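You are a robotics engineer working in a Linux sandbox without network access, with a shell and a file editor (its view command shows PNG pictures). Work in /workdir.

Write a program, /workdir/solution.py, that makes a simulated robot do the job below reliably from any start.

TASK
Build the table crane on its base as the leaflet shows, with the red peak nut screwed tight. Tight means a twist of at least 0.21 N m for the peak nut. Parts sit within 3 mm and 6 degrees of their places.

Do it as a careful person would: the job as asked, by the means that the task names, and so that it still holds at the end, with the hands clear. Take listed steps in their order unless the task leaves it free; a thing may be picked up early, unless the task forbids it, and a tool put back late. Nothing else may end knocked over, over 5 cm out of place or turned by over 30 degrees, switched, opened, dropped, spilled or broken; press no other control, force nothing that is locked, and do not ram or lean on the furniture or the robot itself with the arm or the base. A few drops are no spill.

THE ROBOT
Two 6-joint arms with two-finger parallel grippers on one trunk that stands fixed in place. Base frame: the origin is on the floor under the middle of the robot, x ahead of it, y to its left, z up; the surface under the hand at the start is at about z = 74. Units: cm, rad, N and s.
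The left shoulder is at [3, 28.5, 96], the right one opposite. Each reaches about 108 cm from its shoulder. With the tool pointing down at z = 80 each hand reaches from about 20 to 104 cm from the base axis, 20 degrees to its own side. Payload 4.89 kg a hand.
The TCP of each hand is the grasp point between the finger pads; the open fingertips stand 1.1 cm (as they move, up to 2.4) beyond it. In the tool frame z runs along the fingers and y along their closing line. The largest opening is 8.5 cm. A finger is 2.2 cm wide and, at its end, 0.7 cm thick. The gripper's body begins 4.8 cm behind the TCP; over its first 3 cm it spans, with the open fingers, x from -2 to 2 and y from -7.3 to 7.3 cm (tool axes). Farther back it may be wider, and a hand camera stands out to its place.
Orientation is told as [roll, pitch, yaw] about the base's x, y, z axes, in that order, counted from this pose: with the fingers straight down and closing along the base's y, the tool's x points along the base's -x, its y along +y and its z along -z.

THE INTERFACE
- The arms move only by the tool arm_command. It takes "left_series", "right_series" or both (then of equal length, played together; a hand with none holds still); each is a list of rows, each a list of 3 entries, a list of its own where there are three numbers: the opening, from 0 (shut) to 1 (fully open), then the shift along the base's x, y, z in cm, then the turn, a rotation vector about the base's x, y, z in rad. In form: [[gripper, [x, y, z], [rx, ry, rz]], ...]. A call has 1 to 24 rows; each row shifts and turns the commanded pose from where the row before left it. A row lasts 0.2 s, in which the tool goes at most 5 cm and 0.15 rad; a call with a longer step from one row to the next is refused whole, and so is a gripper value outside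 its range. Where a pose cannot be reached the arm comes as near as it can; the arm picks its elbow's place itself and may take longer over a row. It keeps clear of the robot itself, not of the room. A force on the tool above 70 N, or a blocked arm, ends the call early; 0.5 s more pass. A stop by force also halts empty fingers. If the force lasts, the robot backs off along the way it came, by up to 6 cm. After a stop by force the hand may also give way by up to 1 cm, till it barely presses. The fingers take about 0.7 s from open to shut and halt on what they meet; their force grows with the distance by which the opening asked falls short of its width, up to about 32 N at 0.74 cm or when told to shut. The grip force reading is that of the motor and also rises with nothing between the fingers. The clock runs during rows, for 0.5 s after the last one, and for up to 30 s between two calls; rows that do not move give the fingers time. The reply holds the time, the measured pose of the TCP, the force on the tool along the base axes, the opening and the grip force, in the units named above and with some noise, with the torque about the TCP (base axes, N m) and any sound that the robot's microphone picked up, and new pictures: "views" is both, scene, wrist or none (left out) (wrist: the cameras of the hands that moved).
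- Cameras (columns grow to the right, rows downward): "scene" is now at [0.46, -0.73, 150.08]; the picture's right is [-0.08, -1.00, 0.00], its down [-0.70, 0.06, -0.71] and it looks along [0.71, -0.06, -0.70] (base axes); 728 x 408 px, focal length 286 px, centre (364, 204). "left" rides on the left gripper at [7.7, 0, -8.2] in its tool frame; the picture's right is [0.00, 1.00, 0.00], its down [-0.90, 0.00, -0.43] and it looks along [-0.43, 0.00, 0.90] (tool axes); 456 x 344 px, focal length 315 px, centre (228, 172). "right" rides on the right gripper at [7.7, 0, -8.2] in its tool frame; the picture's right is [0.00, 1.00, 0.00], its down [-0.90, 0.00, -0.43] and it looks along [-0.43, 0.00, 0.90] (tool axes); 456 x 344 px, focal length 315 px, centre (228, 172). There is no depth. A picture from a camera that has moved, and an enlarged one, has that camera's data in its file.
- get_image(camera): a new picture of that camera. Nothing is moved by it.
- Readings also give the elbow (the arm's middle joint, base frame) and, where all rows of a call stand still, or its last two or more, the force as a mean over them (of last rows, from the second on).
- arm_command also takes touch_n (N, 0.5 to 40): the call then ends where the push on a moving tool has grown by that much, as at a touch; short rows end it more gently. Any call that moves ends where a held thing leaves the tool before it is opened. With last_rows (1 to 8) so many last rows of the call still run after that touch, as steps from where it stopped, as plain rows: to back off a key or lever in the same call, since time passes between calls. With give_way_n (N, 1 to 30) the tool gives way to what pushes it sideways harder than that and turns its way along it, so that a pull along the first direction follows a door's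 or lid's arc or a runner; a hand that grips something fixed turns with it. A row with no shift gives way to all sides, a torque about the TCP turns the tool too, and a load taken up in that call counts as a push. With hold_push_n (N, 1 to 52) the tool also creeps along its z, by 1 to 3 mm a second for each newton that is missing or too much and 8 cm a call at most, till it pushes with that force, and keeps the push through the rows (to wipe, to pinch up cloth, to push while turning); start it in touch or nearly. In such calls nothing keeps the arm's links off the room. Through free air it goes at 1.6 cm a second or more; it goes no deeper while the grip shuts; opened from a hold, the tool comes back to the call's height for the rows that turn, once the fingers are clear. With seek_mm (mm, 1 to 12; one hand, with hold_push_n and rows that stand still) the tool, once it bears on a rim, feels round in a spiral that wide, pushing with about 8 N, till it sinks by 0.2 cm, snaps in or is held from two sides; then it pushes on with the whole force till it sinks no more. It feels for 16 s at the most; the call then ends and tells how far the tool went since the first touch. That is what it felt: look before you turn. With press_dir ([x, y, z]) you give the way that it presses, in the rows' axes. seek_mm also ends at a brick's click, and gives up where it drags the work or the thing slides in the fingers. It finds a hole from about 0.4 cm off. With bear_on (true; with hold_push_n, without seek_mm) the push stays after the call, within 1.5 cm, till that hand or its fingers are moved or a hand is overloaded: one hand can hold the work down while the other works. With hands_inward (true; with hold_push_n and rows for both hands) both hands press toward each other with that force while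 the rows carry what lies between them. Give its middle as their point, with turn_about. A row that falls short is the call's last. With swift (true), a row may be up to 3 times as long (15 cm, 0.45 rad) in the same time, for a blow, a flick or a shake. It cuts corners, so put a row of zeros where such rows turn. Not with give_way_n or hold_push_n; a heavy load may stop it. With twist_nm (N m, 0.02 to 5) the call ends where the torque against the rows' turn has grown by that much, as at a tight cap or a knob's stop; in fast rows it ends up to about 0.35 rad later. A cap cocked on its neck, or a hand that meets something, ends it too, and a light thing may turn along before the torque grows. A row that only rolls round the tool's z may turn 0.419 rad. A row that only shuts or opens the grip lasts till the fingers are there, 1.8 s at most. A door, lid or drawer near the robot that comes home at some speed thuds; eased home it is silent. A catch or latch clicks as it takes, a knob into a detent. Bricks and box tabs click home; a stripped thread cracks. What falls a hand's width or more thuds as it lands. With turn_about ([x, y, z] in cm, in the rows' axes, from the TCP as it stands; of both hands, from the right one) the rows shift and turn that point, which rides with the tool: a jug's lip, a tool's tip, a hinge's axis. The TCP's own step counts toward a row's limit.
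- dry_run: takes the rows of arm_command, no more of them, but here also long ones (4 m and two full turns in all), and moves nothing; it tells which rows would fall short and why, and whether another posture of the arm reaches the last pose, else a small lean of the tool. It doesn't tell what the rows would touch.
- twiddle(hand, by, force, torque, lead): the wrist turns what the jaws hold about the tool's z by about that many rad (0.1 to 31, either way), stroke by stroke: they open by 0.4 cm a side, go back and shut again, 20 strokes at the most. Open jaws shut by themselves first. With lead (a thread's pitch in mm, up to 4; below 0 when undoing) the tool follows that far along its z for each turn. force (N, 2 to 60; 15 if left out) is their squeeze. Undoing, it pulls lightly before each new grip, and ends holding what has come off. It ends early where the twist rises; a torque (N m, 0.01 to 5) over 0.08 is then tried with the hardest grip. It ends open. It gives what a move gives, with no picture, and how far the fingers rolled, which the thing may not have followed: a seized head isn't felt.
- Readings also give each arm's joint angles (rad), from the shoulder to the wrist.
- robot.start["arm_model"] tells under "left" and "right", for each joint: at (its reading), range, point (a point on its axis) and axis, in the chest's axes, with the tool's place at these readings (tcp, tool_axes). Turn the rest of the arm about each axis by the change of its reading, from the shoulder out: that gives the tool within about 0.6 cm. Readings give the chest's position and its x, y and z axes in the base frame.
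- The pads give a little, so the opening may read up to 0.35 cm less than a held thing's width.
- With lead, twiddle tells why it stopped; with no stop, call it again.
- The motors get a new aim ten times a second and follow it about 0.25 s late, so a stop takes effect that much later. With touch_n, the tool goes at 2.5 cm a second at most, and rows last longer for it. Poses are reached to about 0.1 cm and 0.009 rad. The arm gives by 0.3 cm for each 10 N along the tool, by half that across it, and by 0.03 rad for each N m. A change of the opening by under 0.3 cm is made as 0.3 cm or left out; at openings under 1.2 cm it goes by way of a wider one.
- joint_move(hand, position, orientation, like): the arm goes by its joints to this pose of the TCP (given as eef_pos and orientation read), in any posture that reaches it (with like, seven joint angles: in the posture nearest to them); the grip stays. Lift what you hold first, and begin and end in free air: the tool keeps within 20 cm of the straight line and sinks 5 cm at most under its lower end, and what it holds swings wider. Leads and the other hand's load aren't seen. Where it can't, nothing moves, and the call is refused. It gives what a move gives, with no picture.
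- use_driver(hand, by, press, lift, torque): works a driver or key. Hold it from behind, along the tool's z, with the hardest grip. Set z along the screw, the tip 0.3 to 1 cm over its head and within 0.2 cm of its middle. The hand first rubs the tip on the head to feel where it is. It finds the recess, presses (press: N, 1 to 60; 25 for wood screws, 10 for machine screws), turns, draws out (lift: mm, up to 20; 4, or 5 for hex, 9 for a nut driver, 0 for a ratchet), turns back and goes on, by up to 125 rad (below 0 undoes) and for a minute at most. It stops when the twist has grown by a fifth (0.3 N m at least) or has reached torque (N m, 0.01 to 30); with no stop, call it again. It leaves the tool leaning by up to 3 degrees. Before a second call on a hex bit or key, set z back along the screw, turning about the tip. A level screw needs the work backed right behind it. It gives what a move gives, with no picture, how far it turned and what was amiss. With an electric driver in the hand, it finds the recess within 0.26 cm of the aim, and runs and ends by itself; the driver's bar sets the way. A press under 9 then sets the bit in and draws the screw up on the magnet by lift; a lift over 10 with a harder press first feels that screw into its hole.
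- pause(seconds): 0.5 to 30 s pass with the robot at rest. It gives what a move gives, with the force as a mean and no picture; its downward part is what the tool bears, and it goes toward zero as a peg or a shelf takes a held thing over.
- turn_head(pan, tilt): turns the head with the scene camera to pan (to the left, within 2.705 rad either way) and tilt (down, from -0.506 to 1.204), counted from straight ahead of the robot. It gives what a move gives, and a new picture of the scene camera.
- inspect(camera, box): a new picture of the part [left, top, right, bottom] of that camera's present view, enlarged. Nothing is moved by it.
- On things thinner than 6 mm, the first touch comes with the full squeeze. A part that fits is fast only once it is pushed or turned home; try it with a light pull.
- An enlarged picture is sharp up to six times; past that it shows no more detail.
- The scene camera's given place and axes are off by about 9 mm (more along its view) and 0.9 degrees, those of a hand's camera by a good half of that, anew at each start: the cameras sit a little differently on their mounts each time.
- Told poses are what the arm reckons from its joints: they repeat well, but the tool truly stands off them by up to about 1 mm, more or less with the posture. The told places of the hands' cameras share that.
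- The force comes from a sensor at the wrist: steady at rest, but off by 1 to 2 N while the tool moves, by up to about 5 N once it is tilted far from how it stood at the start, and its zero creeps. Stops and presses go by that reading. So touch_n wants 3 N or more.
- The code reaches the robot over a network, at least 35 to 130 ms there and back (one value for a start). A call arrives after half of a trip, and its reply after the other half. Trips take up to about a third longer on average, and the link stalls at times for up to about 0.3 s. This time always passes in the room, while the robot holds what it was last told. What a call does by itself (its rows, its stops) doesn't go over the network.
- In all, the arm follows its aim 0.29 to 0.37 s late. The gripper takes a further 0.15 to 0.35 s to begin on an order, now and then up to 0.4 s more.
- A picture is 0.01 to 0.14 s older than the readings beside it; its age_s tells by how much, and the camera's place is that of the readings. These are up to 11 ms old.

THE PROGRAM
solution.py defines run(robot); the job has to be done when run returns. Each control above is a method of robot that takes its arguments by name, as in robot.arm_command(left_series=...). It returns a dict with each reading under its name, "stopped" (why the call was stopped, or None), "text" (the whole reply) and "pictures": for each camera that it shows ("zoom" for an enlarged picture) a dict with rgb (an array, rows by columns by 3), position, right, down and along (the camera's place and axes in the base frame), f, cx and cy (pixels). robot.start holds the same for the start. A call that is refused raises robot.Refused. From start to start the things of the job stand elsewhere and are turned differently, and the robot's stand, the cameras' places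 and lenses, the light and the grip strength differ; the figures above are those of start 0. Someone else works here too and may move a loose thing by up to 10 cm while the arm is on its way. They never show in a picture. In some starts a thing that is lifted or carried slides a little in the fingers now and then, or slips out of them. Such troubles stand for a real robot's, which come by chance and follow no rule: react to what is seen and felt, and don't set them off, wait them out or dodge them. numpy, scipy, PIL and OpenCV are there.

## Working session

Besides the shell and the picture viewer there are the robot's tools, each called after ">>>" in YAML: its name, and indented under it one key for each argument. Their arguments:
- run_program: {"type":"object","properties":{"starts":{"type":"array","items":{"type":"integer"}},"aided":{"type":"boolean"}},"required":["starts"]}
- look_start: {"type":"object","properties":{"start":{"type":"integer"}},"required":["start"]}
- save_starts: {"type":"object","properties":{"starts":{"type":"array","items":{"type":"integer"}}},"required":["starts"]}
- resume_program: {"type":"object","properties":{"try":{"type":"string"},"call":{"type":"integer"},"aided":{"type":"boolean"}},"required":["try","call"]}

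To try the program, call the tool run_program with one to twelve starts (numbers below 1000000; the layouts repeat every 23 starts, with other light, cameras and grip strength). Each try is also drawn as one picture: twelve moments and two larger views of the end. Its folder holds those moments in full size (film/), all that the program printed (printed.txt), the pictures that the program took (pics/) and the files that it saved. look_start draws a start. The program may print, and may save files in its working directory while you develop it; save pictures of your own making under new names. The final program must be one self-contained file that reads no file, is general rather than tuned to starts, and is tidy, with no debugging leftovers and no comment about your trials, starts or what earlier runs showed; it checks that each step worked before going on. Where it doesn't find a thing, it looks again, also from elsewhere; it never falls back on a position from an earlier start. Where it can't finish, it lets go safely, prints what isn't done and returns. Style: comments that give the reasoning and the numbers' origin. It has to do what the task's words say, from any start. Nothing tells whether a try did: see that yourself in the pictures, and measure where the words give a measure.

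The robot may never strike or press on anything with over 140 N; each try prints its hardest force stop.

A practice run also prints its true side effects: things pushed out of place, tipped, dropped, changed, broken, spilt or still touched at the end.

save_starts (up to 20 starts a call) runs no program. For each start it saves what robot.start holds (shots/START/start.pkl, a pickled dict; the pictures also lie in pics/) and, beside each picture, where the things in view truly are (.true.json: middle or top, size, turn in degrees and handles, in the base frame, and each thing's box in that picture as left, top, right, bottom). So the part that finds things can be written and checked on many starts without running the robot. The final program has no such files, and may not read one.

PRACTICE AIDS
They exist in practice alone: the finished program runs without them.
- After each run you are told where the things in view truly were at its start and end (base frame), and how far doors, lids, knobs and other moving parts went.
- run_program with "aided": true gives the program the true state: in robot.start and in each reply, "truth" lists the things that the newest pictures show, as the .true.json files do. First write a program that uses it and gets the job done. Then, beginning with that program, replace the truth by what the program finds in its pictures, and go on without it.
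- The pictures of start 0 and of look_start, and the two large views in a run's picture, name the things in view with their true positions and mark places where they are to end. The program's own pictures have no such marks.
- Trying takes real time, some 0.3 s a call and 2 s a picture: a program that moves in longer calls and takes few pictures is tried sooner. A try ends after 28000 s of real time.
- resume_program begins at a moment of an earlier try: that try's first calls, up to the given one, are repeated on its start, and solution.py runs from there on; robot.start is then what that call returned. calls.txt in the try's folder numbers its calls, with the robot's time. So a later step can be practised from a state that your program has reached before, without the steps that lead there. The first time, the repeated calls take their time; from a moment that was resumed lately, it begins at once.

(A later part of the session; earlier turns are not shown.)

```bash
cd /workdir && cat src/a_head.py src/b_kit.py src/c_body.py
```

```text
"""Builds the table crane.

The hand cameras find the parts by fitting measured models of them to the
pictures.  A planner picks hand, grip and way for each part, and sets a part
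down for a new grip where one grip can't serve both ends.  Each part is looked
at before it is taken, in the hand above its place, and again once it is there.

Units are cm, rad and N.  A pose is a 4 x 4 matrix in the robot's base frame.
"""
import collections
import copy
import functools
import itertools
import math

import cv2
import numpy as np
from scipy.optimize import least_squares
from scipy.spatial import ConvexHull
from scipy.spatial.transform import Rotation

UP = np.array([0., 0., 1.])
DEG = math.pi / 180


def note(*a):
    pass


def delta(A, B):
    return (inverse(A) @ B)[:3, 3], turn_vector((inverse(A) @ B)[:3, :3]) / DEG


class Trouble(Exception):
    """A step went wrong; the text says how."""
    weight = 3    # how much of the patience with one step it uses up


class Changed(Trouble):
    """Something isn't where the plan has it."""
    weight = 1


class Dropped(Changed):
    def __init__(self, thing):
        super().__init__('the %s has left the fingers' % thing.shape.name)
        self.thing = thing


class Stuck(Trouble):
    """Trying again is unlikely to help."""
    weight = 15


def first(pair):
    return pair[0]


# ------------------------------------------------------------ rigid motions

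def unit(v):
    v = np.asarray(v, float)
    return v / np.maximum(np.linalg.norm(v, axis=-1, keepdims=True), 1e-12)


def length(v):
    return float(np.linalg.norm(v))


def turn(vector):
    """Rotation matrix of a rotation vector (or of a stack of them)."""
    return Rotation.from_rotvec(vector).as_matrix()


def turn_vector(R):
    return Rotation.from_matrix(R).as_rotvec()


def pose(p=(0, 0, 0), R=np.eye(3)):
    p, R = np.asarray(p, float), np.asarray(R, float)
    T = np.zeros(np.broadcast_shapes(p.shape[:-1], R.shape[:-2]) + (4, 4))
    T[..., :3, :3], T[..., :3, 3], T[..., 3, 3] = R, p, 1
    return T


def spin(angle):
    """Pose (or stack of poses) turned about z."""
    return pose(R=turn(np.multiply.outer(angle, UP)))


def inverse(T):
    R = np.swapaxes(T[..., :3, :3], -1, -2)
    return pose(-(R @ T[..., :3, 3:])[..., 0], R)


def apply(T, points):
    return np.asarray(points) @ np.swapaxes(T[..., :3, :3], -1, -2) + T[..., None, :3, 3]


def shifted(T, d):
    return pose(T[..., :3, 3] + d, T[..., :3, :3])


def turned_about(T, point, R):
    return pose(point) @ pose(R=R) @ pose(-np.asarray(point)) @ T


def apart(A, B):
    """Distance and angle between two poses."""
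    return length(A[:3, 3] - B[:3, 3]), length(turn_vector(A[:3, :3].T @ B[:3, :3]))


def lean(T):
    """Angle between a pose's z axis and the vertical."""
    return np.arccos(np.clip(T[..., 2, 2], -1, 1))


def swing(a, b):
    """The least rotation that takes the unit vector a to b."""
    axis = np.cross(a, b)
    if length(axis) < 1e-9:
        axis = np.cross(a, [.6, .8, 0])
    return turn(unit(axis) * math.acos(np.clip(np.dot(a, b), -1, 1)))


# ------------------------------------------------------------------ the kit

def outline(a, b, r, z):
    """Corners of a rectangle with half sides a, b and corner radius r, at height z."""
    if r >= max(a, b):
        t = (np.arange(24) + .5) * math.pi / 12
        xy = r * np.c_[np.cos(t), np.sin(t)]
    else:
        xy = []
        for k, (sx, sy) in enumerate([(1, 1), (-1, 1), (-1, -1), (1, -1)]):
            t = (k + np.linspace(0, 1, 4 if r else 1)) * math.pi / 2
            xy.append(np.c_[sx * (a - r) + r * np.cos(t), sy * (b - r) + r * np.sin(t)])
        xy = np.vstack(xy)
    return np.c_[xy, np.full(len(xy), float(z))]


def block(z0, z1, a, b, r=0.):
    return [(z0, a, b, r), (z1, a, b, r)]


def lathe(*rings):
    return [(z, r, r, r) for z, r in rings]


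def spread(half, step):
    """Evenly spread values from -half to half, at most step apart."""
    return np.linspace(-half, half, int(math.ceil(2 * half / step - 1e-6)) + 1)


def grid(*axes):
    return np.array(list(itertools.product(*axes)), float)


class Shape:
    """A kind of part: edges and colours for the cameras, solids and grips for the planner."""

    def __init__(self, name, turns, colour, step=.15):
        self.name, self.turns, self.colour, self.step = name, turns, colour, step
        # The motions that leave the part looking and fitting the same: so many turns about z.
        self.alike = spin(np.arange(turns) * 2 * math.pi / turns)
        self.round = turns > 4
        # How far it may get from where it falls.  On its side a round part leans by 10 degrees and rolls in a circle 16 cm wide.
        self.stray = 19 if self.round else 11
        self.edges, self.pieces, self.hulls, self.prisms = [], [], [], []
        self.balls, self.faces = [], []

    def line(self, a, b, n1, n2, inner, weight=1.):
        """Sample points of an edge between two faces with the normals n1 and n2.  inner: how well it shows off the outline."""
        size = length(b - a)
        n = max(1, round(size / self.step))
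        for t in (np.arange(n) + .5) / n:
            self.edges.append(np.r_[a + t * (b - a), (b - a) / size, n1, n2, inner, weight * size / n])

    def body(self, profile, at=(0, 0), colour=None, drawn=1., opaque=True):
        """A convex piece; profile lists (z, half x, half y, corner radius) from below.  drawn: how much its edges count."""
        rings = [outline(a, b, r, z) + [*at, 0] for z, a, b, r in profile]
        sides = [unit(np.cross(np.roll(lo, -1, 0) - lo, hi - lo)) for lo, hi in zip(rings, rings[1:])]
        m = len(rings[0])
        if drawn:
            normals = [np.tile(-UP, (m, 1))] + sides + [np.tile(UP, (m, 1))]
            # A crease shows only by the light, and the less the flatter it is.
            for k, i in itertools.product(range(len(rings)), range(m)):
                n1, n2 = normals[k][i], normals[k + 1][i]
                self.line(rings[k][i], rings[k][(i + 1) % m], n1, n2, .6 * (1 - n1 @ n2), drawn)
                if k:
                    self.line(rings[k - 1][i], rings[k][i], sides[k - 1][i - 1], sides[k - 1][i], .6 * (m == 4), drawn)
        z0, z1 = profile[0][0], profile[-1][0]
        _, a, b, r = max(profile, key=lambda ring: ring[1])
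        half, middle = np.array([a, b, (z1 - z0) / 2]), np.array([*at, (z0 + z1) / 2])
        self.prisms.append(np.r_[middle, half, r])
        # Balls that fill the piece stand for it while it is carried.
        size = np.clip(half.min(), .1, .7)
        for p in grid(*[spread(max(h - size, 0), 1.) for h in half]):
            if prism_distance(p, half, r) < -.6 * size:
                self.balls.append(np.r_[middle + p, size + .1])
        corners = np.vstack(rings)
        self.pieces.append((corners, colour or self.colour))
        if opaque:
            self.hulls.append((np.unique(ConvexHull(corners).equations.round(5), axis=0), corners, colour or self.colour))
        return self

    def mark(self, ring, normal):
        """The edge of a hole or a mark in a flat face."""
        for p, q in zip(ring, np.roll(ring, -1, 0)):
            self.line(p, q, normal, normal, 1)
        return self

    def rim(self, z, a, b, r, at=(0, 0), normal=UP):
        return self.mark(outline(a, b, r, z) + [*at, 0], normal)

    def face(self, axis, middle, half, cost=0.):
        """A block (middle, half sizes) that the pads may take across the given axis."""
        self.faces.append((axis, np.array(middle, float), np.array(half, float), cost))
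        return self

    def likest(self, T, other):
        """Of the poses that are alike to T, the one that is turned most like another."""
        poses = T @ self.alike
        return poses[(poses[:, :3, :3] * other[:3, :3]).sum((1, 2)).argmax()]

    def finish(self, weight_at, *downs, reversible=False):
        """downs: for each way in which the part can lie, its direction that then points down; the usual one first."""
        self.edges, self.prisms, self.balls = np.reshape(self.edges, (-1, 14)), np.array(self.prisms), np.array(self.balls)
        corners = np.vstack([corners for corners, _ in self.pieces])
        self.corners = corners[ConvexHull(corners).vertices]
        self.middle = np.array(weight_at, float)
        self.radius = np.linalg.norm(self.corners - self.middle, axis=1).max()
        if reversible:
            self.alike = np.concatenate([self.alike, turned_about(self.alike, self.middle, turn([math.pi, 0, 0]))])
        # Quarter and half turns that leave about the same outline, so that a rough search can't tell them apart.
        low, high, self.lookalikes = corners.min(0), corners.max(0), [np.eye(4)]
        for R in Rotation.create_group('O').as_matrix():
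            T = turned_about(np.eye(4), (low + high) / 2, R)
            new = all(apart(self.likest(T, other), other)[1] > .1 for other in self.lookalikes)
            if new and np.allclose(np.abs(R) @ (high - low), high - low, rtol=.2):
                self.lookalikes.append(T)
        self.grips = list_grips(self)
        self.rests = np.array([self.lowered(down) for down in unit(downs)])
        self.downs = -(self.rests[:, None] @ self.alike)[..., 2, :3]
        return self

    def lowered(self, down):
        """The pose in which the part touches the plane z = 0, with this direction of it pointing down."""
        return pose((self.corners @ down).max() * UP, swing(down, -UP))

    def skin(self):
        """Points on the part's surface, about 0.25 cm apart."""
        points = []
        for *middle, a, b, c, r in self.prisms:
            cloud = grid(spread(a, .25), spread(b, .25), spread(c, .25))
            points.append(middle + cloud[np.abs(prism_distance(cloud, [a, b, c], r) + .08) < .13])
        return np.vstack(points)


def prism_distance(p, half, r):
    """Signed distance of points from an upright block with corner radius r, centred on 0."""
    q = np.abs(p) - half
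    qx, qy, qz = q[..., 0] + r, q[..., 1] + r, q[..., 2]
    side = np.hypot(np.maximum(qx, 0), np.maximum(qy, 0)) + np.minimum(np.maximum(qx, qy), 0) - r
    return np.hypot(np.maximum(side, 0), np.maximum(qz, 0)) + np.minimum(np.maximum(side, qz), 0)


def make_kit():
    """The kit's parts, as measured in close-ups.  Each origin lies where the part bears on the one below."""
    x, y = np.eye(3)[:2]

    def spigot(z):
        return block(z, z + 1, 1.5, 1.5, .2) + [(z + 1.2, 1.3, 1.3, .1)]

    base = Shape('base', 1, 'dark', .25).body(block(0, 1, 8, 6.5, .6))
    base.body(block(1, 1.6, 2.2, 2.2, .2), colour='orange').body(spigot(1.6), colour='orange')
    for at in grid((-5.8, 5.8), (-2.8, 2.8)):
        base.body(lathe((1, .3), (3.65, .3), (3.8, .2)), at, 'any')
    base.body(block(1, 1.01, 3.2, .15), (0, -6.2), 'yellow')
    base.face(0, (0, 0, 2.2), (1.5, 1.3, .4)).face(1, (0, 0, 2.2), (1.3, 1.5, .4)).finish((0, 0, .6), -UP)

    slab = Shape('slab', 2, 'stone').body(block(0, 1.6, 1.8, 4.5, .25))
    for at in ((0, -2.8), (0, 2.8)):
        slab.rim(0, .34, .34, .34, at, -UP).rim(1.6, .34, .34, .34, at)
    slab.face(0, (0, 0, .8), (1.8, 4.2, .8)).face(2, (0, 0, .8), (1.8, 4.2, .8), .5)
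    slab.finish((0, 0, .8), -UP, x, y, reversible=True)

    mast = Shape('mast', 4, 'orange').body(block(0, 5.4, 2.2, 2.2, .2)).body(spigot(5.4)).rim(0, 1.55, 1.55, .2, normal=-UP)
    mast.face(0, (0, 0, 3.9), (2.2, 2, 1.5)).finish((0, 0, 3), -UP, x, UP)

    deck = Shape('deck', 1, 'black').body(block(0, 1.3, 2.2, 2.2, .2)).body(lathe((1.3, 2.68), (1.7, 2.68)))
    deck.body(block(1.8, 2.3, 2.2, 3.8, .1), (0, -1.6))
    deck.body(lathe((2.3, .4), (5.35, .4), (5.5, .3)), colour='any')
    deck.body(lathe((2.3, .3), (3.7, .3), (3.8, .2)), (-1.4, 0), 'any')
    deck.body(block(2.3, 3.15, .7, .7, .15) + [(3.3, .55, .55, .1)], (0, -3.9))
    deck.face(0, (0, 0, 1.5), (2.68, .6, .2))
    deck.finish((0, -.5, 1.6), -UP, (.94, 0, -.33), (-.94, 0, -.33), (0, .94, -.33),
                (.86, 0, .51), (-.86, 0, .51), (0, .85, .53), (0, -.47, .88))

    jib = Shape('jib', 1, 'orange', .2).body(block(0, 2.2, 2.2, 1.5))
    jib.body(block(0, .4, 4.8, 1.8), (-7, 0)).body(block(.4, 1.2, 4, 1.8), (-7.8, 0))
    jib.body(block(0, 2.2, .2, 1.3), (15.9, 0)).body(block(0, 1, 1.5, 1.4), (17.5, 0))
    # The three chords are six-sided rods, which square bars match only roughly.
    for side, z in ((-1.1, .15), (1.1, .15), (0, 2.05)):
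        jib.body(block(z - .15, z + .15, 6.75, .155), (8.95, side), drawn=.3)
    jib.body(block(0, 1.5, 6.75, .9), (8.95, 0), 'any', drawn=0, opaque=False)
    jib.rim(1.2, 1.55, 1.35, 0, (-5.7, 0)).rim(1.2, .65, 1.45, 0, (-8.95, 0)).rim(1.2, .65, 1.45, 0, (-10.75, 0))
    for at, top, r in ((0, 2.2, .45), (-1.4, 2.2, .34), (17.5, 1, .8)):
        jib.rim(top, r, r, r, (at, 0)).rim(0, r, r, r, (at, 0), -UP)
    jib.face(1, (0, 0, 1.1), (2.2, 1.5, 1.1)).finish((2, 0, .8), -UP, y, -y, UP)

    nut = Shape('nut', 24, 'red', .1).body(lathe((0, .87), (.5, .87))).body(lathe((.5, 1.39), (1.6, 1.39)))
    nut.body(block(1.6, 3.6, .7, .7, .2), drawn=0, opaque=False)
    nut.body(lathe((3.6, 1), (3.8, 1), (4.4, .2))).rim(0, .45, .45, .45, normal=-UP)
    nut.face(1, (0, 0, 1.05), (.3, 1.39, .55)).finish((0, 0, 1.7), (.98, 0, .18), -UP)

    hook = Shape('hook', 24, 'yellow', .1).body(lathe((0, 1.2), (1.5, 1.2), (1.6, 1.1)))
    hook.body(lathe((-.9, .55), (-.7, .75), (0, .75))).body(lathe((-2.6, .11), (-.9, .11)), colour='any')
    hook.body(lathe((-3.8, .35), (-3.6, .55), (-2.8, .55), (-2.6, .35)))
    hook.body(lathe((-5, .33), (-3.8, .5)), colour='any', drawn=0, opaque=False)
    hook.face(1, (0, 0, .95), (.3, 1.2, .53)).finish((0, 0, .1), (.98, 0, -.17), UP)

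    winch = Shape('winch', 2, 'blue', .1).body([(0, 1.4, 1.2, .1)] + block(.1, 1.2, 1.5, 1.3, .2))
    for side in (-1.15, 1.15):
        winch.body(block(1.2, 2.9, 1.1, .15) + [(3, 1.02, .07, 0)], (0, side))
    winch.body(block(1.3, 2.8, .7, 1), colour='any', drawn=0)
    winch.face(1, (0, 0, 2.1), (1.1, 1.3, .9)).face(0, (0, 0, .65), (1.5, 1.1, .55), .3)
    winch.finish((0, 0, 1.3), -UP, y, (.97, 0, .23), UP)

    cab = Shape('cab', 2, 'white', .1).body(block(0, 2.89, 1.5, 1.4, .25) + [(3, 1.39, 1.29, .14)])
    cab.rim(0, .75, .75, .15, normal=-UP)
    for side in (1, -1):
        cab.mark(outline(1.03, .56, 0, 1.5 * side)[:, [2, 0, 1]] + 2.01 * UP, side * x)
        cab.mark(outline(1.13, .56, 0, 1.4 * side)[:, [0, 2, 1]] + 2.01 * UP, side * y)
    cab.face(0, (0, 0, 1.9), (1.5, 1.15, 1)).face(1, (0, 0, 1.9), (1.25, 1.4, 1)).finish((0, 0, 1.5), -UP, x, y, UP)

    weight = Shape('counterweight', 2, 'stone', .1)
    weight.body([(0, .52, 1.32, .05)] + block(.08, 2.92, .6, 1.4, .1) + [(3, .52, 1.32, .05)])
    weight.face(1, (0, 0, 2), (.5, 1.4, .9)).face(0, (0, 0, 2), (.6, 1.3, .9), .2)
    weight.finish((0, 0, 1.5), -UP, x, y, reversible=True)

    # The hook's stand is screwed to the table.
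    stand = Shape('stand', 4, 'dark').body(block(0, 5.3, 2, 2, .4)).rim(5.3, .85, .85, .85).finish((0, 0, 2.65), -UP)
    # An A3 sheet, with a margin at its sides; it leans back by 16 degrees or a little more.
    leaflet = Shape('leaflet', 1, 'any').body(block(-1, 30, 1.5, 22.5), (1.5, 0), drawn=0).finish((1.5, 0, 15), -UP)
    return {s.name: s for s in (leaflet, base, mast, jib, deck, stand, slab, cab, winch, nut, hook, weight)}


# --------------------------------------------------------- the robot's body

FULL_GAP = 8.53    # the gap that the fingers read when told to open fully
SLACK = .5         # room between each pad and the part as the fingers go round it
# Fingers straight down, closing along the base's y: the zero of the told orientations.
FINGERS_DOWN = np.diag([-1., 1., -1.])
CAMERA = np.array([7.7, 0, -8.2])    # in the tool frame


def fingertip(gap):
    """How far the tips stand beyond the TCP.  Each finger swings on a link of 5.7 cm."""
    return math.sqrt(5.7 ** 2 - (gap / 2 - .6) ** 2) - 3.28


def chain(a, b, radius, xs=(0,)):
    """Balls along a link from a to b, given as (y, z) in the tool frame."""
    steps = np.linspace(0, 1, int(math.dist(a, b) / (1.3 * radius)) + 2)
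    return [(x, *(np.array(a) * (1 - t) + np.array(b) * t), radius) for t in steps for x in xs]


def pad_balls(gap):
    """Balls (x, y, z, radius) that fill both pads: 2.2 wide, 3.75 long, 0.7 thick at the end and 1 behind it."""
    y, tip = gap / 2, fingertip(gap)
    one = np.array(chain((y + .37, tip - .33), (y + .37, tip - .6), .37, (-.77, -.26, .26, .77))
                   + chain((y + .52, tip - 1.1), (y + .55, tip - 3.5), .52, (-.62, 0, .62)))
    return np.vstack([one, one * [1, -1, 1, 1]])


def gripper_balls(gap):
    """Balls that fill the rest of the gripper, measured in side views of it."""
    y, tip = gap / 2, fingertip(gap)
    knuckle, corner = (y + .65, tip - 4.3), (y + 2.4, tip - 4.8)
    elbow = (5.4 + .11 * gap, -6.1 - .28 * gap)
    one = np.array(chain(knuckle, (1.3, -7.6), .65, (-1.3, 0, 1.3)) + chain(knuckle, corner, .7, (-.7, .7))
                   + chain(corner, elbow, .8, (-1, 0, 1)) + chain(elbow, (3, -8.3), .9))
    palm = [(x, y, -5.9, 1.15) for x in (-.9, .9) for y in (-1.5, 0, 1.5)] + [(0, -2, -8, 2.2), (0, 2, -8, 2.2)]
    barrel = [(2.3 * math.cos(t), 2.3 * math.sin(t), -11, 1.6) for t in np.arange(8) * math.pi / 4]
    barrel += [(0, 0, z, 4.2) for z in (-14, -17, -20)]
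    cameras = [(8.3, 0, -9.5, 2.1), (5.5, 0, -11.3, 1.2)] + [(-4.3, y, z, 1.4) for y in (-.8, .8) for z in (-9, -11)]
    return np.vstack([one, one * [1, -1, 1, 1], palm, barrel, cameras])


def hand_balls(gap):
    """Balls that cover the gripper.  The farther from the pads, the less exact the model; the balls grow by that doubt."""
    return np.vstack([pad_balls(gap), gripper_balls(gap) + [0, 0, 0, .25]])


class Grip:
    """A way to hold a part: the tool's pose in the part's frame."""

    def __init__(self, tool, width, cost):
        self.tool, self.width, self.cost = tool, width, cost
        self.pitch = math.acos(np.clip(-tool[2, 2], -1, 1))
        self.open = width + 2 * SLACK


def list_grips(shape):
    """Grips on each pair of faces, from all sides and at several depths."""
    grips = []
    for axis, middle, half, cost in shape.faces:
        width, tip = 2 * half[axis], fingertip(2 * half[axis])
        spots = middle + grid(*[[0] if k == axis else spread(half[k] - .05, .12) for k in range(3)])
        # A good grip has 3.5 cm^2 of the face under the pads, or all of a smaller one.
        size = 4 * np.prod(half) / half[axis]
        enough = min(3.5 / size, 1)
        balls = np.vstack([pad_balls(width + 2 * SLACK), gripper_balls(width)])
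        start = -UP if axis < 2 else np.array([1., 0, 0])
        # A half turn of the part stands in for a half turn of the hand.
        signs = (1,) if shape.turns > 1 and axis < 2 else (1, -1)
        for sign, angle in itertools.product(signs, np.arange(-170, 181, 10) * DEG):
            y = sign * np.eye(3)[axis]
            z = turn(angle * y) @ start
            R = np.c_[np.cross(y, z), y, z]
            # The small round parts need the pads off centre, to keep their corners off the table when tilted.
            # So does a counterweight, as centred pads would pass within 0.1 cm of the other one.
            slides = (0, -.35, .35) if shape.round and 25 * DEG < abs(angle) < 65 * DEG else (0,)
            slides = (-.4, .4) if shape.name == 'counterweight' and axis == 1 else slides
            for depth, slide in itertools.product((1.3, .9, .55, .25, 0, -.3), slides):
                tool = pose(middle + R @ [slide, 0, depth - tip], R)
                local = apply(inverse(tool), spots)
                under = (np.abs(local[:, 0]) < 1.1) & (local[:, 2] < tip) & (local[:, 2] > tip - 3.75)
                share = min(under.mean() / enough, 1)
                if share < (.7 if size < 1.3 else .37):
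                    continue
                points = apply(tool, balls[:, :3])
                if min((prism_distance(points - p[:3], p[3:6], p[6]) - balls[:, 3]).min() for p in shape.prisms) > .25:
                    # Seen along its axis, a round part doesn't show how it leans in the fingers.
                    blind = shape.round and abs(unit(apply(tool, [CAMERA])[0] - middle)[2]) > .9
                    grips.append(Grip(tool, width, cost + 1 - share + .05 * abs(depth - .9) + .1 * abs(slide) + .6 * blind))
    return grips


class Arm:
    """The arm's links, from the robot's own model.  The elbow stays up and the wrist points outward."""

    def __init__(self, start, side):
        model, chest = start['arm_model'][side], np.array(start['chest position'])
        root, shoulder, _, elbow, wrist1, wrist2, wrist3 = np.array(model['point']) + chest
        across = np.array(model['axis'][1])
        self.root = root
        self.offsets = [(p - root) @ across for p in (shoulder, elbow, wrist2)]
        self.upper = length(np.cross(elbow - shoulder, across))
        self.fore = length(np.cross(wrist1 - elbow, across))
        z = np.array(model['tool_axes'][2])
        self.wrist = length(np.cross(wrist3 - wrist2, z))
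        self.hand = (np.array(model['tcp']) + chest - wrist2) @ z
        self.roll_limit = model['range'][6][1] - .08

    def frame(self, p, z):
        """For tools at p pointing along z: the wrist's centre, the arm plane's normal, the wrist link's direction."""
        centre = p - self.hand * z
        d = centre - self.root
        far = np.maximum(np.hypot(d[:, 0], d[:, 1]), 20)
        heading = np.arctan2(d[:, 1], d[:, 0]) - np.arcsin(self.offsets[2] / far)
        across = np.c_[-np.sin(heading), np.cos(heading), 0 * heading]
        return centre, across, unit(np.cross(z, across))

    def rolls(self, T):
        """The last joint's angle: zero with the camera on the robot's side."""
        link = self.frame(T[:, :3, 3], T[:, :3, 2])[2]
        return np.arctan2((link * T[:, :3, 1]).sum(1), -(link * T[:, :3, 0]).sum(1))

    def tools(self, p, z, roll):
        link = self.frame(p, z)[2]
        side = np.cross(link, z)
        c, s = np.cos(roll)[:, None], np.sin(roll)[:, None]
        return pose(p, np.stack([s * side - c * link, c * side + s * link, z], 2))

    def spare(self, T):
        """How much farther the arm could stretch; negative also where the wrist can't take the pose."""
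        centre, across, link = self.frame(T[:, :3, 3], T[:, :3, 2])
        span = np.linalg.norm(centre - self.wrist * link - self.offsets[2] * across - self.root, axis=1)
        # Within 30 degrees of the plane's normal the wrist swings wildly for small turns of the tool.
        wrist_ok = (np.abs((T[:, :3, 2] * across).sum(1)) < .87) & (np.abs(self.rolls(T)) < self.roll_limit)
        return np.where(wrist_ok & (span > 25), self.upper + self.fore - span, -1.)

    def balls(self, T):
        """Centres (poses x balls x 3) and radii of balls that cover the arm from the elbow to the wrist."""
        centre, across, link = self.frame(T[:, :3, 3], T[:, :3, 2])
        second = centre - self.wrist * link
        first = second + (self.offsets[1] - self.offsets[2]) * across
        shoulder = self.root + self.offsets[1] * across
        span = np.linalg.norm(first - shoulder, axis=1, keepdims=True)
        out = (first - shoulder) / span
        along = np.minimum((span ** 2 + self.upper ** 2 - self.fore ** 2) / (2 * span), self.upper)
        elbow = shoulder + along * out + np.sqrt(self.upper ** 2 - along ** 2) * np.cross(out, across)
        inward = unit(second - first)
        centres = [centre, centre - 2.5 * T[:, :3, 2], centre - 5 * link, second, second - 2.5 * link,
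                   first - 2.5 * inward, first + 4 * inward, first + 8 * inward]
        centres += [first + t * (elbow - first) for t in np.linspace(0, 1, 10)]
        return np.stack(centres, 1), np.r_[np.full(8, 4.8), np.linspace(4.8, 5.5, 9), 7.5]
```

```bash
cd /workdir && cat src/d_world.py src/e_hand.py
```

```text
# ------------------------------------------------- the table and what is on it

class Step:
    """One part of the crane: its kind, the earlier part that takes it, and its place in that part's frame."""

    def __init__(self, name, on, at, depth, push):
        self.name, self.on, self.at = name, on, np.array(at, float)
        self.depth = depth    # how far it slides from the first possible touch to its seat
        self.push = push      # the force to seat it with; none beside the tower's axis, where 1 N would tip the tower


# The leaflet's order.  The base is part 0; its x runs along the jib, its FRONT stripe is at -y.
# Winch, cab and hook share one picture.  The hook comes last of them, as it needs the others' weight to balance it.
STEPS = [Step('slab', 0, (5.8, 0, 1), 2.8, 12), Step('slab', 0, (-5.8, 0, 1), 2.8, 12),
         Step('slab', 0, (5.8, 0, 2.6), 1.2, 12), Step('slab', 0, (-5.8, 0, 2.6), 1.2, 12),
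         Step('mast', 0, (0, 0, 1.6), 1.2, 12), Step('mast', 5, (0, 0, 5.4), 1.2, 10), Step('mast', 6, (0, 0, 5.4), 1.2, 10),
         Step('deck', 7, (0, 0, 5.4), 1.2, 10), Step('jib', 8, (0, 0, 2.3), 3.2, 8), Step('nut', 9, (0, 0, 2.2), 1, 3),
         Step('winch', 9, (-5.7, 0, .4), .8, 0), Step('cab', 8, (0, -3.9, 2.3), 1, 0), Step('hook', 9, (17.5, 0, 1), 5, 0),
         Step('counterweight', 9, (-8.95, 0, .4), .8, 0), Step('counterweight', 9, (-10.75, 0, .4), .8, 0)]
COUNTS = collections.Counter(['base', 'stand'] + [step.name for step in STEPS])
MAST, JIB, NUT = 5, 9, 10    # the numbers in the crane of the first mast, the jib and the nut
SEATED = .35                 # under half of the shallowest fit's depth
THREAD = .75                 # the nut meets its thread this far above its seat


def heading(T):
    return math.atan2(T[1, 0], T[0, 0])


def upright(T, z=None):
    """A pose without its lean; at another height, if one is given."""
    return shifted(spin(heading(T)), np.r_[T[:2, 3], T[2, 3] if z is None else z])


def seat(step, below):
    """A step's pose on the part below: upright, whatever that part's slight lean."""
    return shifted(spin(heading(below)), apply(below, step.at[None])[0])


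def last_turn(shape):
    """The number of the last step that could want a part of this kind."""
    return max(number for number, step in enumerate(STEPS, 1) if step.name == shape.name)


class Thing:
    """One part, where it is believed to be."""

    def __init__(self, shape, T, resting=True):
        self.shape, self.pose = shape, T
        self.resting = resting    # it lies flat on the table or in its place, as against leaning on something
        self.vague = False        # its pose is a guess, or a proper grip on it keeps failing

    @property
    def bottom(self):
        return apply(self.pose, self.shape.corners)[:, 2].min()

    @property
    def middle(self):
        return apply(self.pose, self.shape.middle[None])[0]

    @property
    def balls(self):
        return apply(self.pose, self.shape.balls[:, :3])[None], self.shape.balls[:, 3]


class World:
    def __init__(self, table):
        self.table = table
        self.kit = make_kit()
        self.things = []
        self.crane = []                  # the base and the parts built on it, in order
        self.steps = STEPS
        self.spots = np.zeros((0, 2))    # places on the table where a part may be set down
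        self.insets = 0 * CELLS[..., 0]  # for each cell, how far it lies inside the table's edge

    def begin(self, base):
        """Starts the crane.  Of the two counterweights, the one farther from the robot goes in first: the fingers then lean away from it."""
        self.crane = [base]
        self.steps = STEPS if base.pose[0, 0] > 0 else STEPS[:-2] + STEPS[:-3:-1]

    def risk(self, shape, points):
        """By how much a part that fell at these points could overrun the table's edge."""
        i, j = np.clip(2 * (points[:, :2] - CELLS[0, 0]), 0, np.subtract(self.insets.shape, 1)).round().astype(int).T
        return np.maximum(shape.stray - self.insets[i, j], 0)

    def all(self, name):
        return [t for t in self.things if t.shape.name == name]

    def loose(self, name=None):
        return [t for t in self.things if t.shape.grips and t not in self.crane and name in (None, t.shape.name)]

    def others(self, *things):
        return [t for t in self.things if t not in things]

    def foreseen(self, base=None):
        """The whole crane as it will stand; on the base where it is, or on one at another pose."""
        parts = list(self.crane) if base is None else [Thing(self.kit['base'], base)]
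        for step in self.steps[len(parts) - 1:]:
            parts.append(Thing(self.kit[step.name], seat(step, parts[step.on].pose)))
        return parts

    @property
    def step(self):
        """The step that comes next; None once all are done."""
        return self.steps[len(self.crane) - 1] if 0 < len(self.crane) <= len(STEPS) else None

    @property
    def place(self):
        return seat(self.step, self.crane[self.step.on].pose)

    def sits(self, shape, T):
        """Whether a part at T is the next step's and sits in its place."""
        T, place = shape.likest(T, self.place), self.place
        aside, height = length(T[:2, 3] - place[:2, 3]), T[2, 3] - place[2, 3]
        askew = lean(T) if shape.round else apart(T, place)[1]
        return shape.name == self.step.name and askew < 5 * DEG and aside < SEATED and -SEATED < height < SEATED + THREAD * (shape.name == 'nut')

    def adopt(self, thing):
        """Counts a part as built in, if it sits in the next step's place.  Gives whether it does."""
        if not self.sits(thing.shape, thing.pose):
            return False
        name, T = thing.shape.name, thing.shape.likest(thing.pose, self.place)
        # The jib hangs a little askew until the nut is tight; the other parts sit level.
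        thing.pose = T if name == 'jib' else upright(T, None if name == 'nut' else self.place[2, 3])
        thing.resting = True
        self.crane.append(thing)
        return True

    def lay(self, shape, T):
        """A loose part at T.  If that is about one of its rests on the table, it is set right on the table."""
        T = shape.likest(T, np.eye(4))
        # A round part's rests are listed for its x side.
        thing = Thing(shape, T @ spin(math.atan2(-T[2, 1], -T[2, 0])) if shape.round else T)
        down = min(shape.downs.reshape(-1, 3) @ thing.pose[:3, :3].T, key=lambda down: down[2])
        thing.resting = down[2] < -math.cos(5 * DEG) and abs(thing.bottom - self.table) < .35
        if thing.resting:
            thing.pose = turned_about(thing.pose, thing.middle, swing(down, -UP))
            thing.pose = shifted(thing.pose, (self.table - thing.bottom) * UP)
        return thing

    def awkward(self):
        """The loose parts that lean or lie on something, or are where the crane is to stand; the topmost first."""
        crane = self.foreseen()
        things = [t for t in self.loose() if t.vague or not t.resting or self.part_room(t, crane[:last_turn(t.shape) + 1]) < .3]
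        return sorted(things, key=lambda t: -t.bottom - .5 * t.middle[2])

    def shift(self, thing, T):
        """Gives a thing a new pose, and takes along what is built on it."""
        change, thing.pose = T @ inverse(thing.pose), T
        for step, part in zip(self.steps, self.crane[1:]):
            if self.crane[step.on] is thing:
                self.shift(part, change @ part.pose)

    def room(self, points, radii, things, floor=0.):
        """For each set of balls (sets x balls x 3), its least distance, up to 3 cm, from the things and from a floor over the table."""
        # The table's height is known best of all, so room above it counts double.
        room = np.minimum(2 * (points[..., 2] - radii - self.table - np.reshape(floor, (-1, 1))) - .15, 3)
        for thing in things:
            near = np.linalg.norm(points - thing.middle, axis=-1) < thing.shape.radius + radii + 3
            if near.any():
                prisms = thing.shape.prisms
                local = apply(inverse(thing.pose), points[near])[:, None] - prisms[:, :3]
                distance = prism_distance(local, prisms[:, 3:6], prisms[:, 6]).min(1)
                room[near] = np.minimum(room[near], distance - np.broadcast_to(radii, near.shape)[near])
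        return room.min(-1)

    def part_room(self, thing, things):
        return self.room(*thing.balls, things, -9)[0]

    def hand_room(self, arm, tools, gap, things, load=None, floor=0.):
        """The least room round the arm and its load (balls in the tool frame) for each tool pose."""
        if len(tools) > 200:
            return np.concatenate([self.hand_room(arm, tools[k:k + 200], gap, things, load, np.resize(floor, len(tools))[k:k + 200])
                                   for k in range(0, len(tools), 200)])
        balls = hand_balls(gap) if load is None else np.vstack([hand_balls(gap), load])
        centres, radii = arm.balls(tools)
        points = np.concatenate([apply(tools, balls[:, :3]), centres], 1)
        return self.room(points, np.r_[balls[:, 3], radii + .7], things, floor)

    def blocks_view(self, tools, things):
        """For each tool pose, whether something stands between the hand's camera and the pads."""
        sight_line = np.linspace(CAMERA, [2, 0, 0], 9)
        return self.room(apply(tools, sight_line), np.full(9, .3), things) < .5


def carried(shape, tool_in_part):
    """The balls of a held part, in the tool frame."""
    return np.c_[apply(inverse(tool_in_part), shape.balls[:, :3]), shape.balls[:, 3]]


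# ------------------------------------------------------------------- a hand

ROW_CM, ROW_RAD = 4.6, .138    # a little under what a row may do
EMPTY = .4                     # fingers that read less than this hold nothing


def line(A, B):
    """Poses from A to B, finely spaced, along a straight line and about one axis."""
    distance, angle = apart(A, B)
    t = np.linspace(0, 1, int(max(distance / .5, angle / .015)) + 2)[:, None]
    R = turn(t * turn_vector(B[:3, :3] @ A[:3, :3].T)) @ A[:3, :3]
    return pose(A[:3, 3] * (1 - t) + B[:3, 3] * t, R)


def row_poses(leg, slow=1.):
    """Picks the rows' ends from finely spaced poses.  The first and last row are short: the arm lags and would cut corners."""
    turns = np.linalg.norm(turn_vector(leg[1:, :3, :3] @ np.swapaxes(leg[:-1, :3, :3], 1, 2)), axis=1)
    shifts = np.linalg.norm(np.diff(leg[:, :3, 3], axis=0), axis=1)
    clock = np.r_[0, np.cumsum(np.maximum(shifts / ROW_CM, turns / ROW_RAD) * slow + 1e-9)]
    if clock[-1] < .35:
        return leg[-1:]
    shares = np.r_[.35, np.ones(max(0, math.ceil(clock[-1] - .7))), .35]
    poses = []
    for at in np.interp(np.cumsum(shares) / shares.sum() * clock[-1], clock, np.arange(len(leg))):
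        i = min(int(at), len(leg) - 2)
        A, B, t = leg[i], leg[i + 1], at - i
        poses.append(pose(A[:3, 3] * (1 - t) + B[:3, 3] * t, turn(t * turn_vector(B[:3, :3] @ A[:3, :3].T)) @ A[:3, :3]))
    return np.array(poses)


class Hand:
    def __init__(self, robot, side):
        self.robot, self.side = robot, side
        self.arm = Arm(robot.start, side)
        # Where it waits: beside its shoulder, high up, out of the other arm's way.
        self.rest = self.arm.tools(np.array([[42, 48 if side == 'left' else -48, 108.]]), -UP[None], np.zeros(1))[0]
        self.opening = 1.
        self.holds = None    # the part in the fingers
        self.grip = None     # the tool's pose in that part's frame
        self.width = 0.      # the part's width between the pads
        self.origin = None   # the tool pose at which the part was taken
        self.offset = np.zeros(3)    # from its told position to the true one
        self.read(robot.start)
        picture = robot.start['pictures'][side]
        # Pixel centres lie half a pixel off the told coordinates.
        self.lens = picture['f'], np.array([picture['cx'], picture['cy']]) - .5, np.array(picture['rgb'].shape[1::-1])
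        axes = Rotation.from_matrix(np.array([picture[k] for k in ('right', 'down', 'along')]).T).as_matrix()
        self.mount = inverse(self.tool) @ pose(picture['position'], axes)
        self.white = np.full(3, 150, np.float32)    # what the table's green last made of white

    def look(self):
        rgb = self.robot.get_image(camera=self.side)['pictures'][self.side]['rgb']
        return View(self, self.tool, self.gap).expose(rgb)

    def read(self, reply):
        R = Rotation.from_euler('xyz', reply[self.side + '_orientation']).as_matrix()
        self.tool = pose(reply[self.side + '_eef_pos'] + self.offset, R @ FINGERS_DOWN)
        self.gap = reply[self.side + '_finger_gap']
        if self.holds:
            self.holds.pose = self.tool @ inverse(self.grip)
        return reply

    def rows(self, rows, **options):
        """Runs rows of (shift, turn); tells why they were stopped, if they were."""
        series = [[self.opening, [float(x) for x in shift], [float(x) for x in angle]] for shift, angle in rows]
        reply = self.read(self.robot.arm_command(**{self.side + '_series': series}, **options))
        reply['stopped'] and note('stop', reply['stopped'][16:], reply[self.side + '_wrist_force'])
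        if self.holds and (self.gap < EMPTY or 'left the tool' in (reply['stopped'] or '')):
            thing, self.holds = self.holds, None
            raise Dropped(thing)
        return reply['stopped']

    def follow(self, legs, slow=1., **options):
        """Moves along the legs.  A row of rest at the end lets the arm settle on its aim."""
        poses = np.concatenate([row_poses(leg, slow) for leg in legs] + [legs[-1][-1:]])
        before = np.concatenate([legs[0][:1], poses[:-1]])
        rows = list(zip(poses[:, :3, 3] - before[:, :3, 3],
                        turn_vector(poses[:, :3, :3] @ np.swapaxes(before[:, :3, :3], 1, 2))))
        for part in np.array_split(np.arange(len(rows)), math.ceil(len(rows) / 24)):
            stopped = self.rows([rows[i] for i in part], **options)
            if stopped:
                return stopped
        return None

    def straight(self, T, slow=1., **options):
        return self.follow([line(self.tool, T)], slow, **options)

    @property
    def load(self):
        return carried(self.holds.shape, self.grip) if self.holds else None

    def set_gap(self, gap):
        """Sets the fingers and waits for them.  A gap of 0 grips with full force."""
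        opening = min(gap / FULL_GAP, 1.)
        if opening != self.opening:
            self.opening = opening
            self.rows([(np.zeros(3), np.zeros(3))])
```

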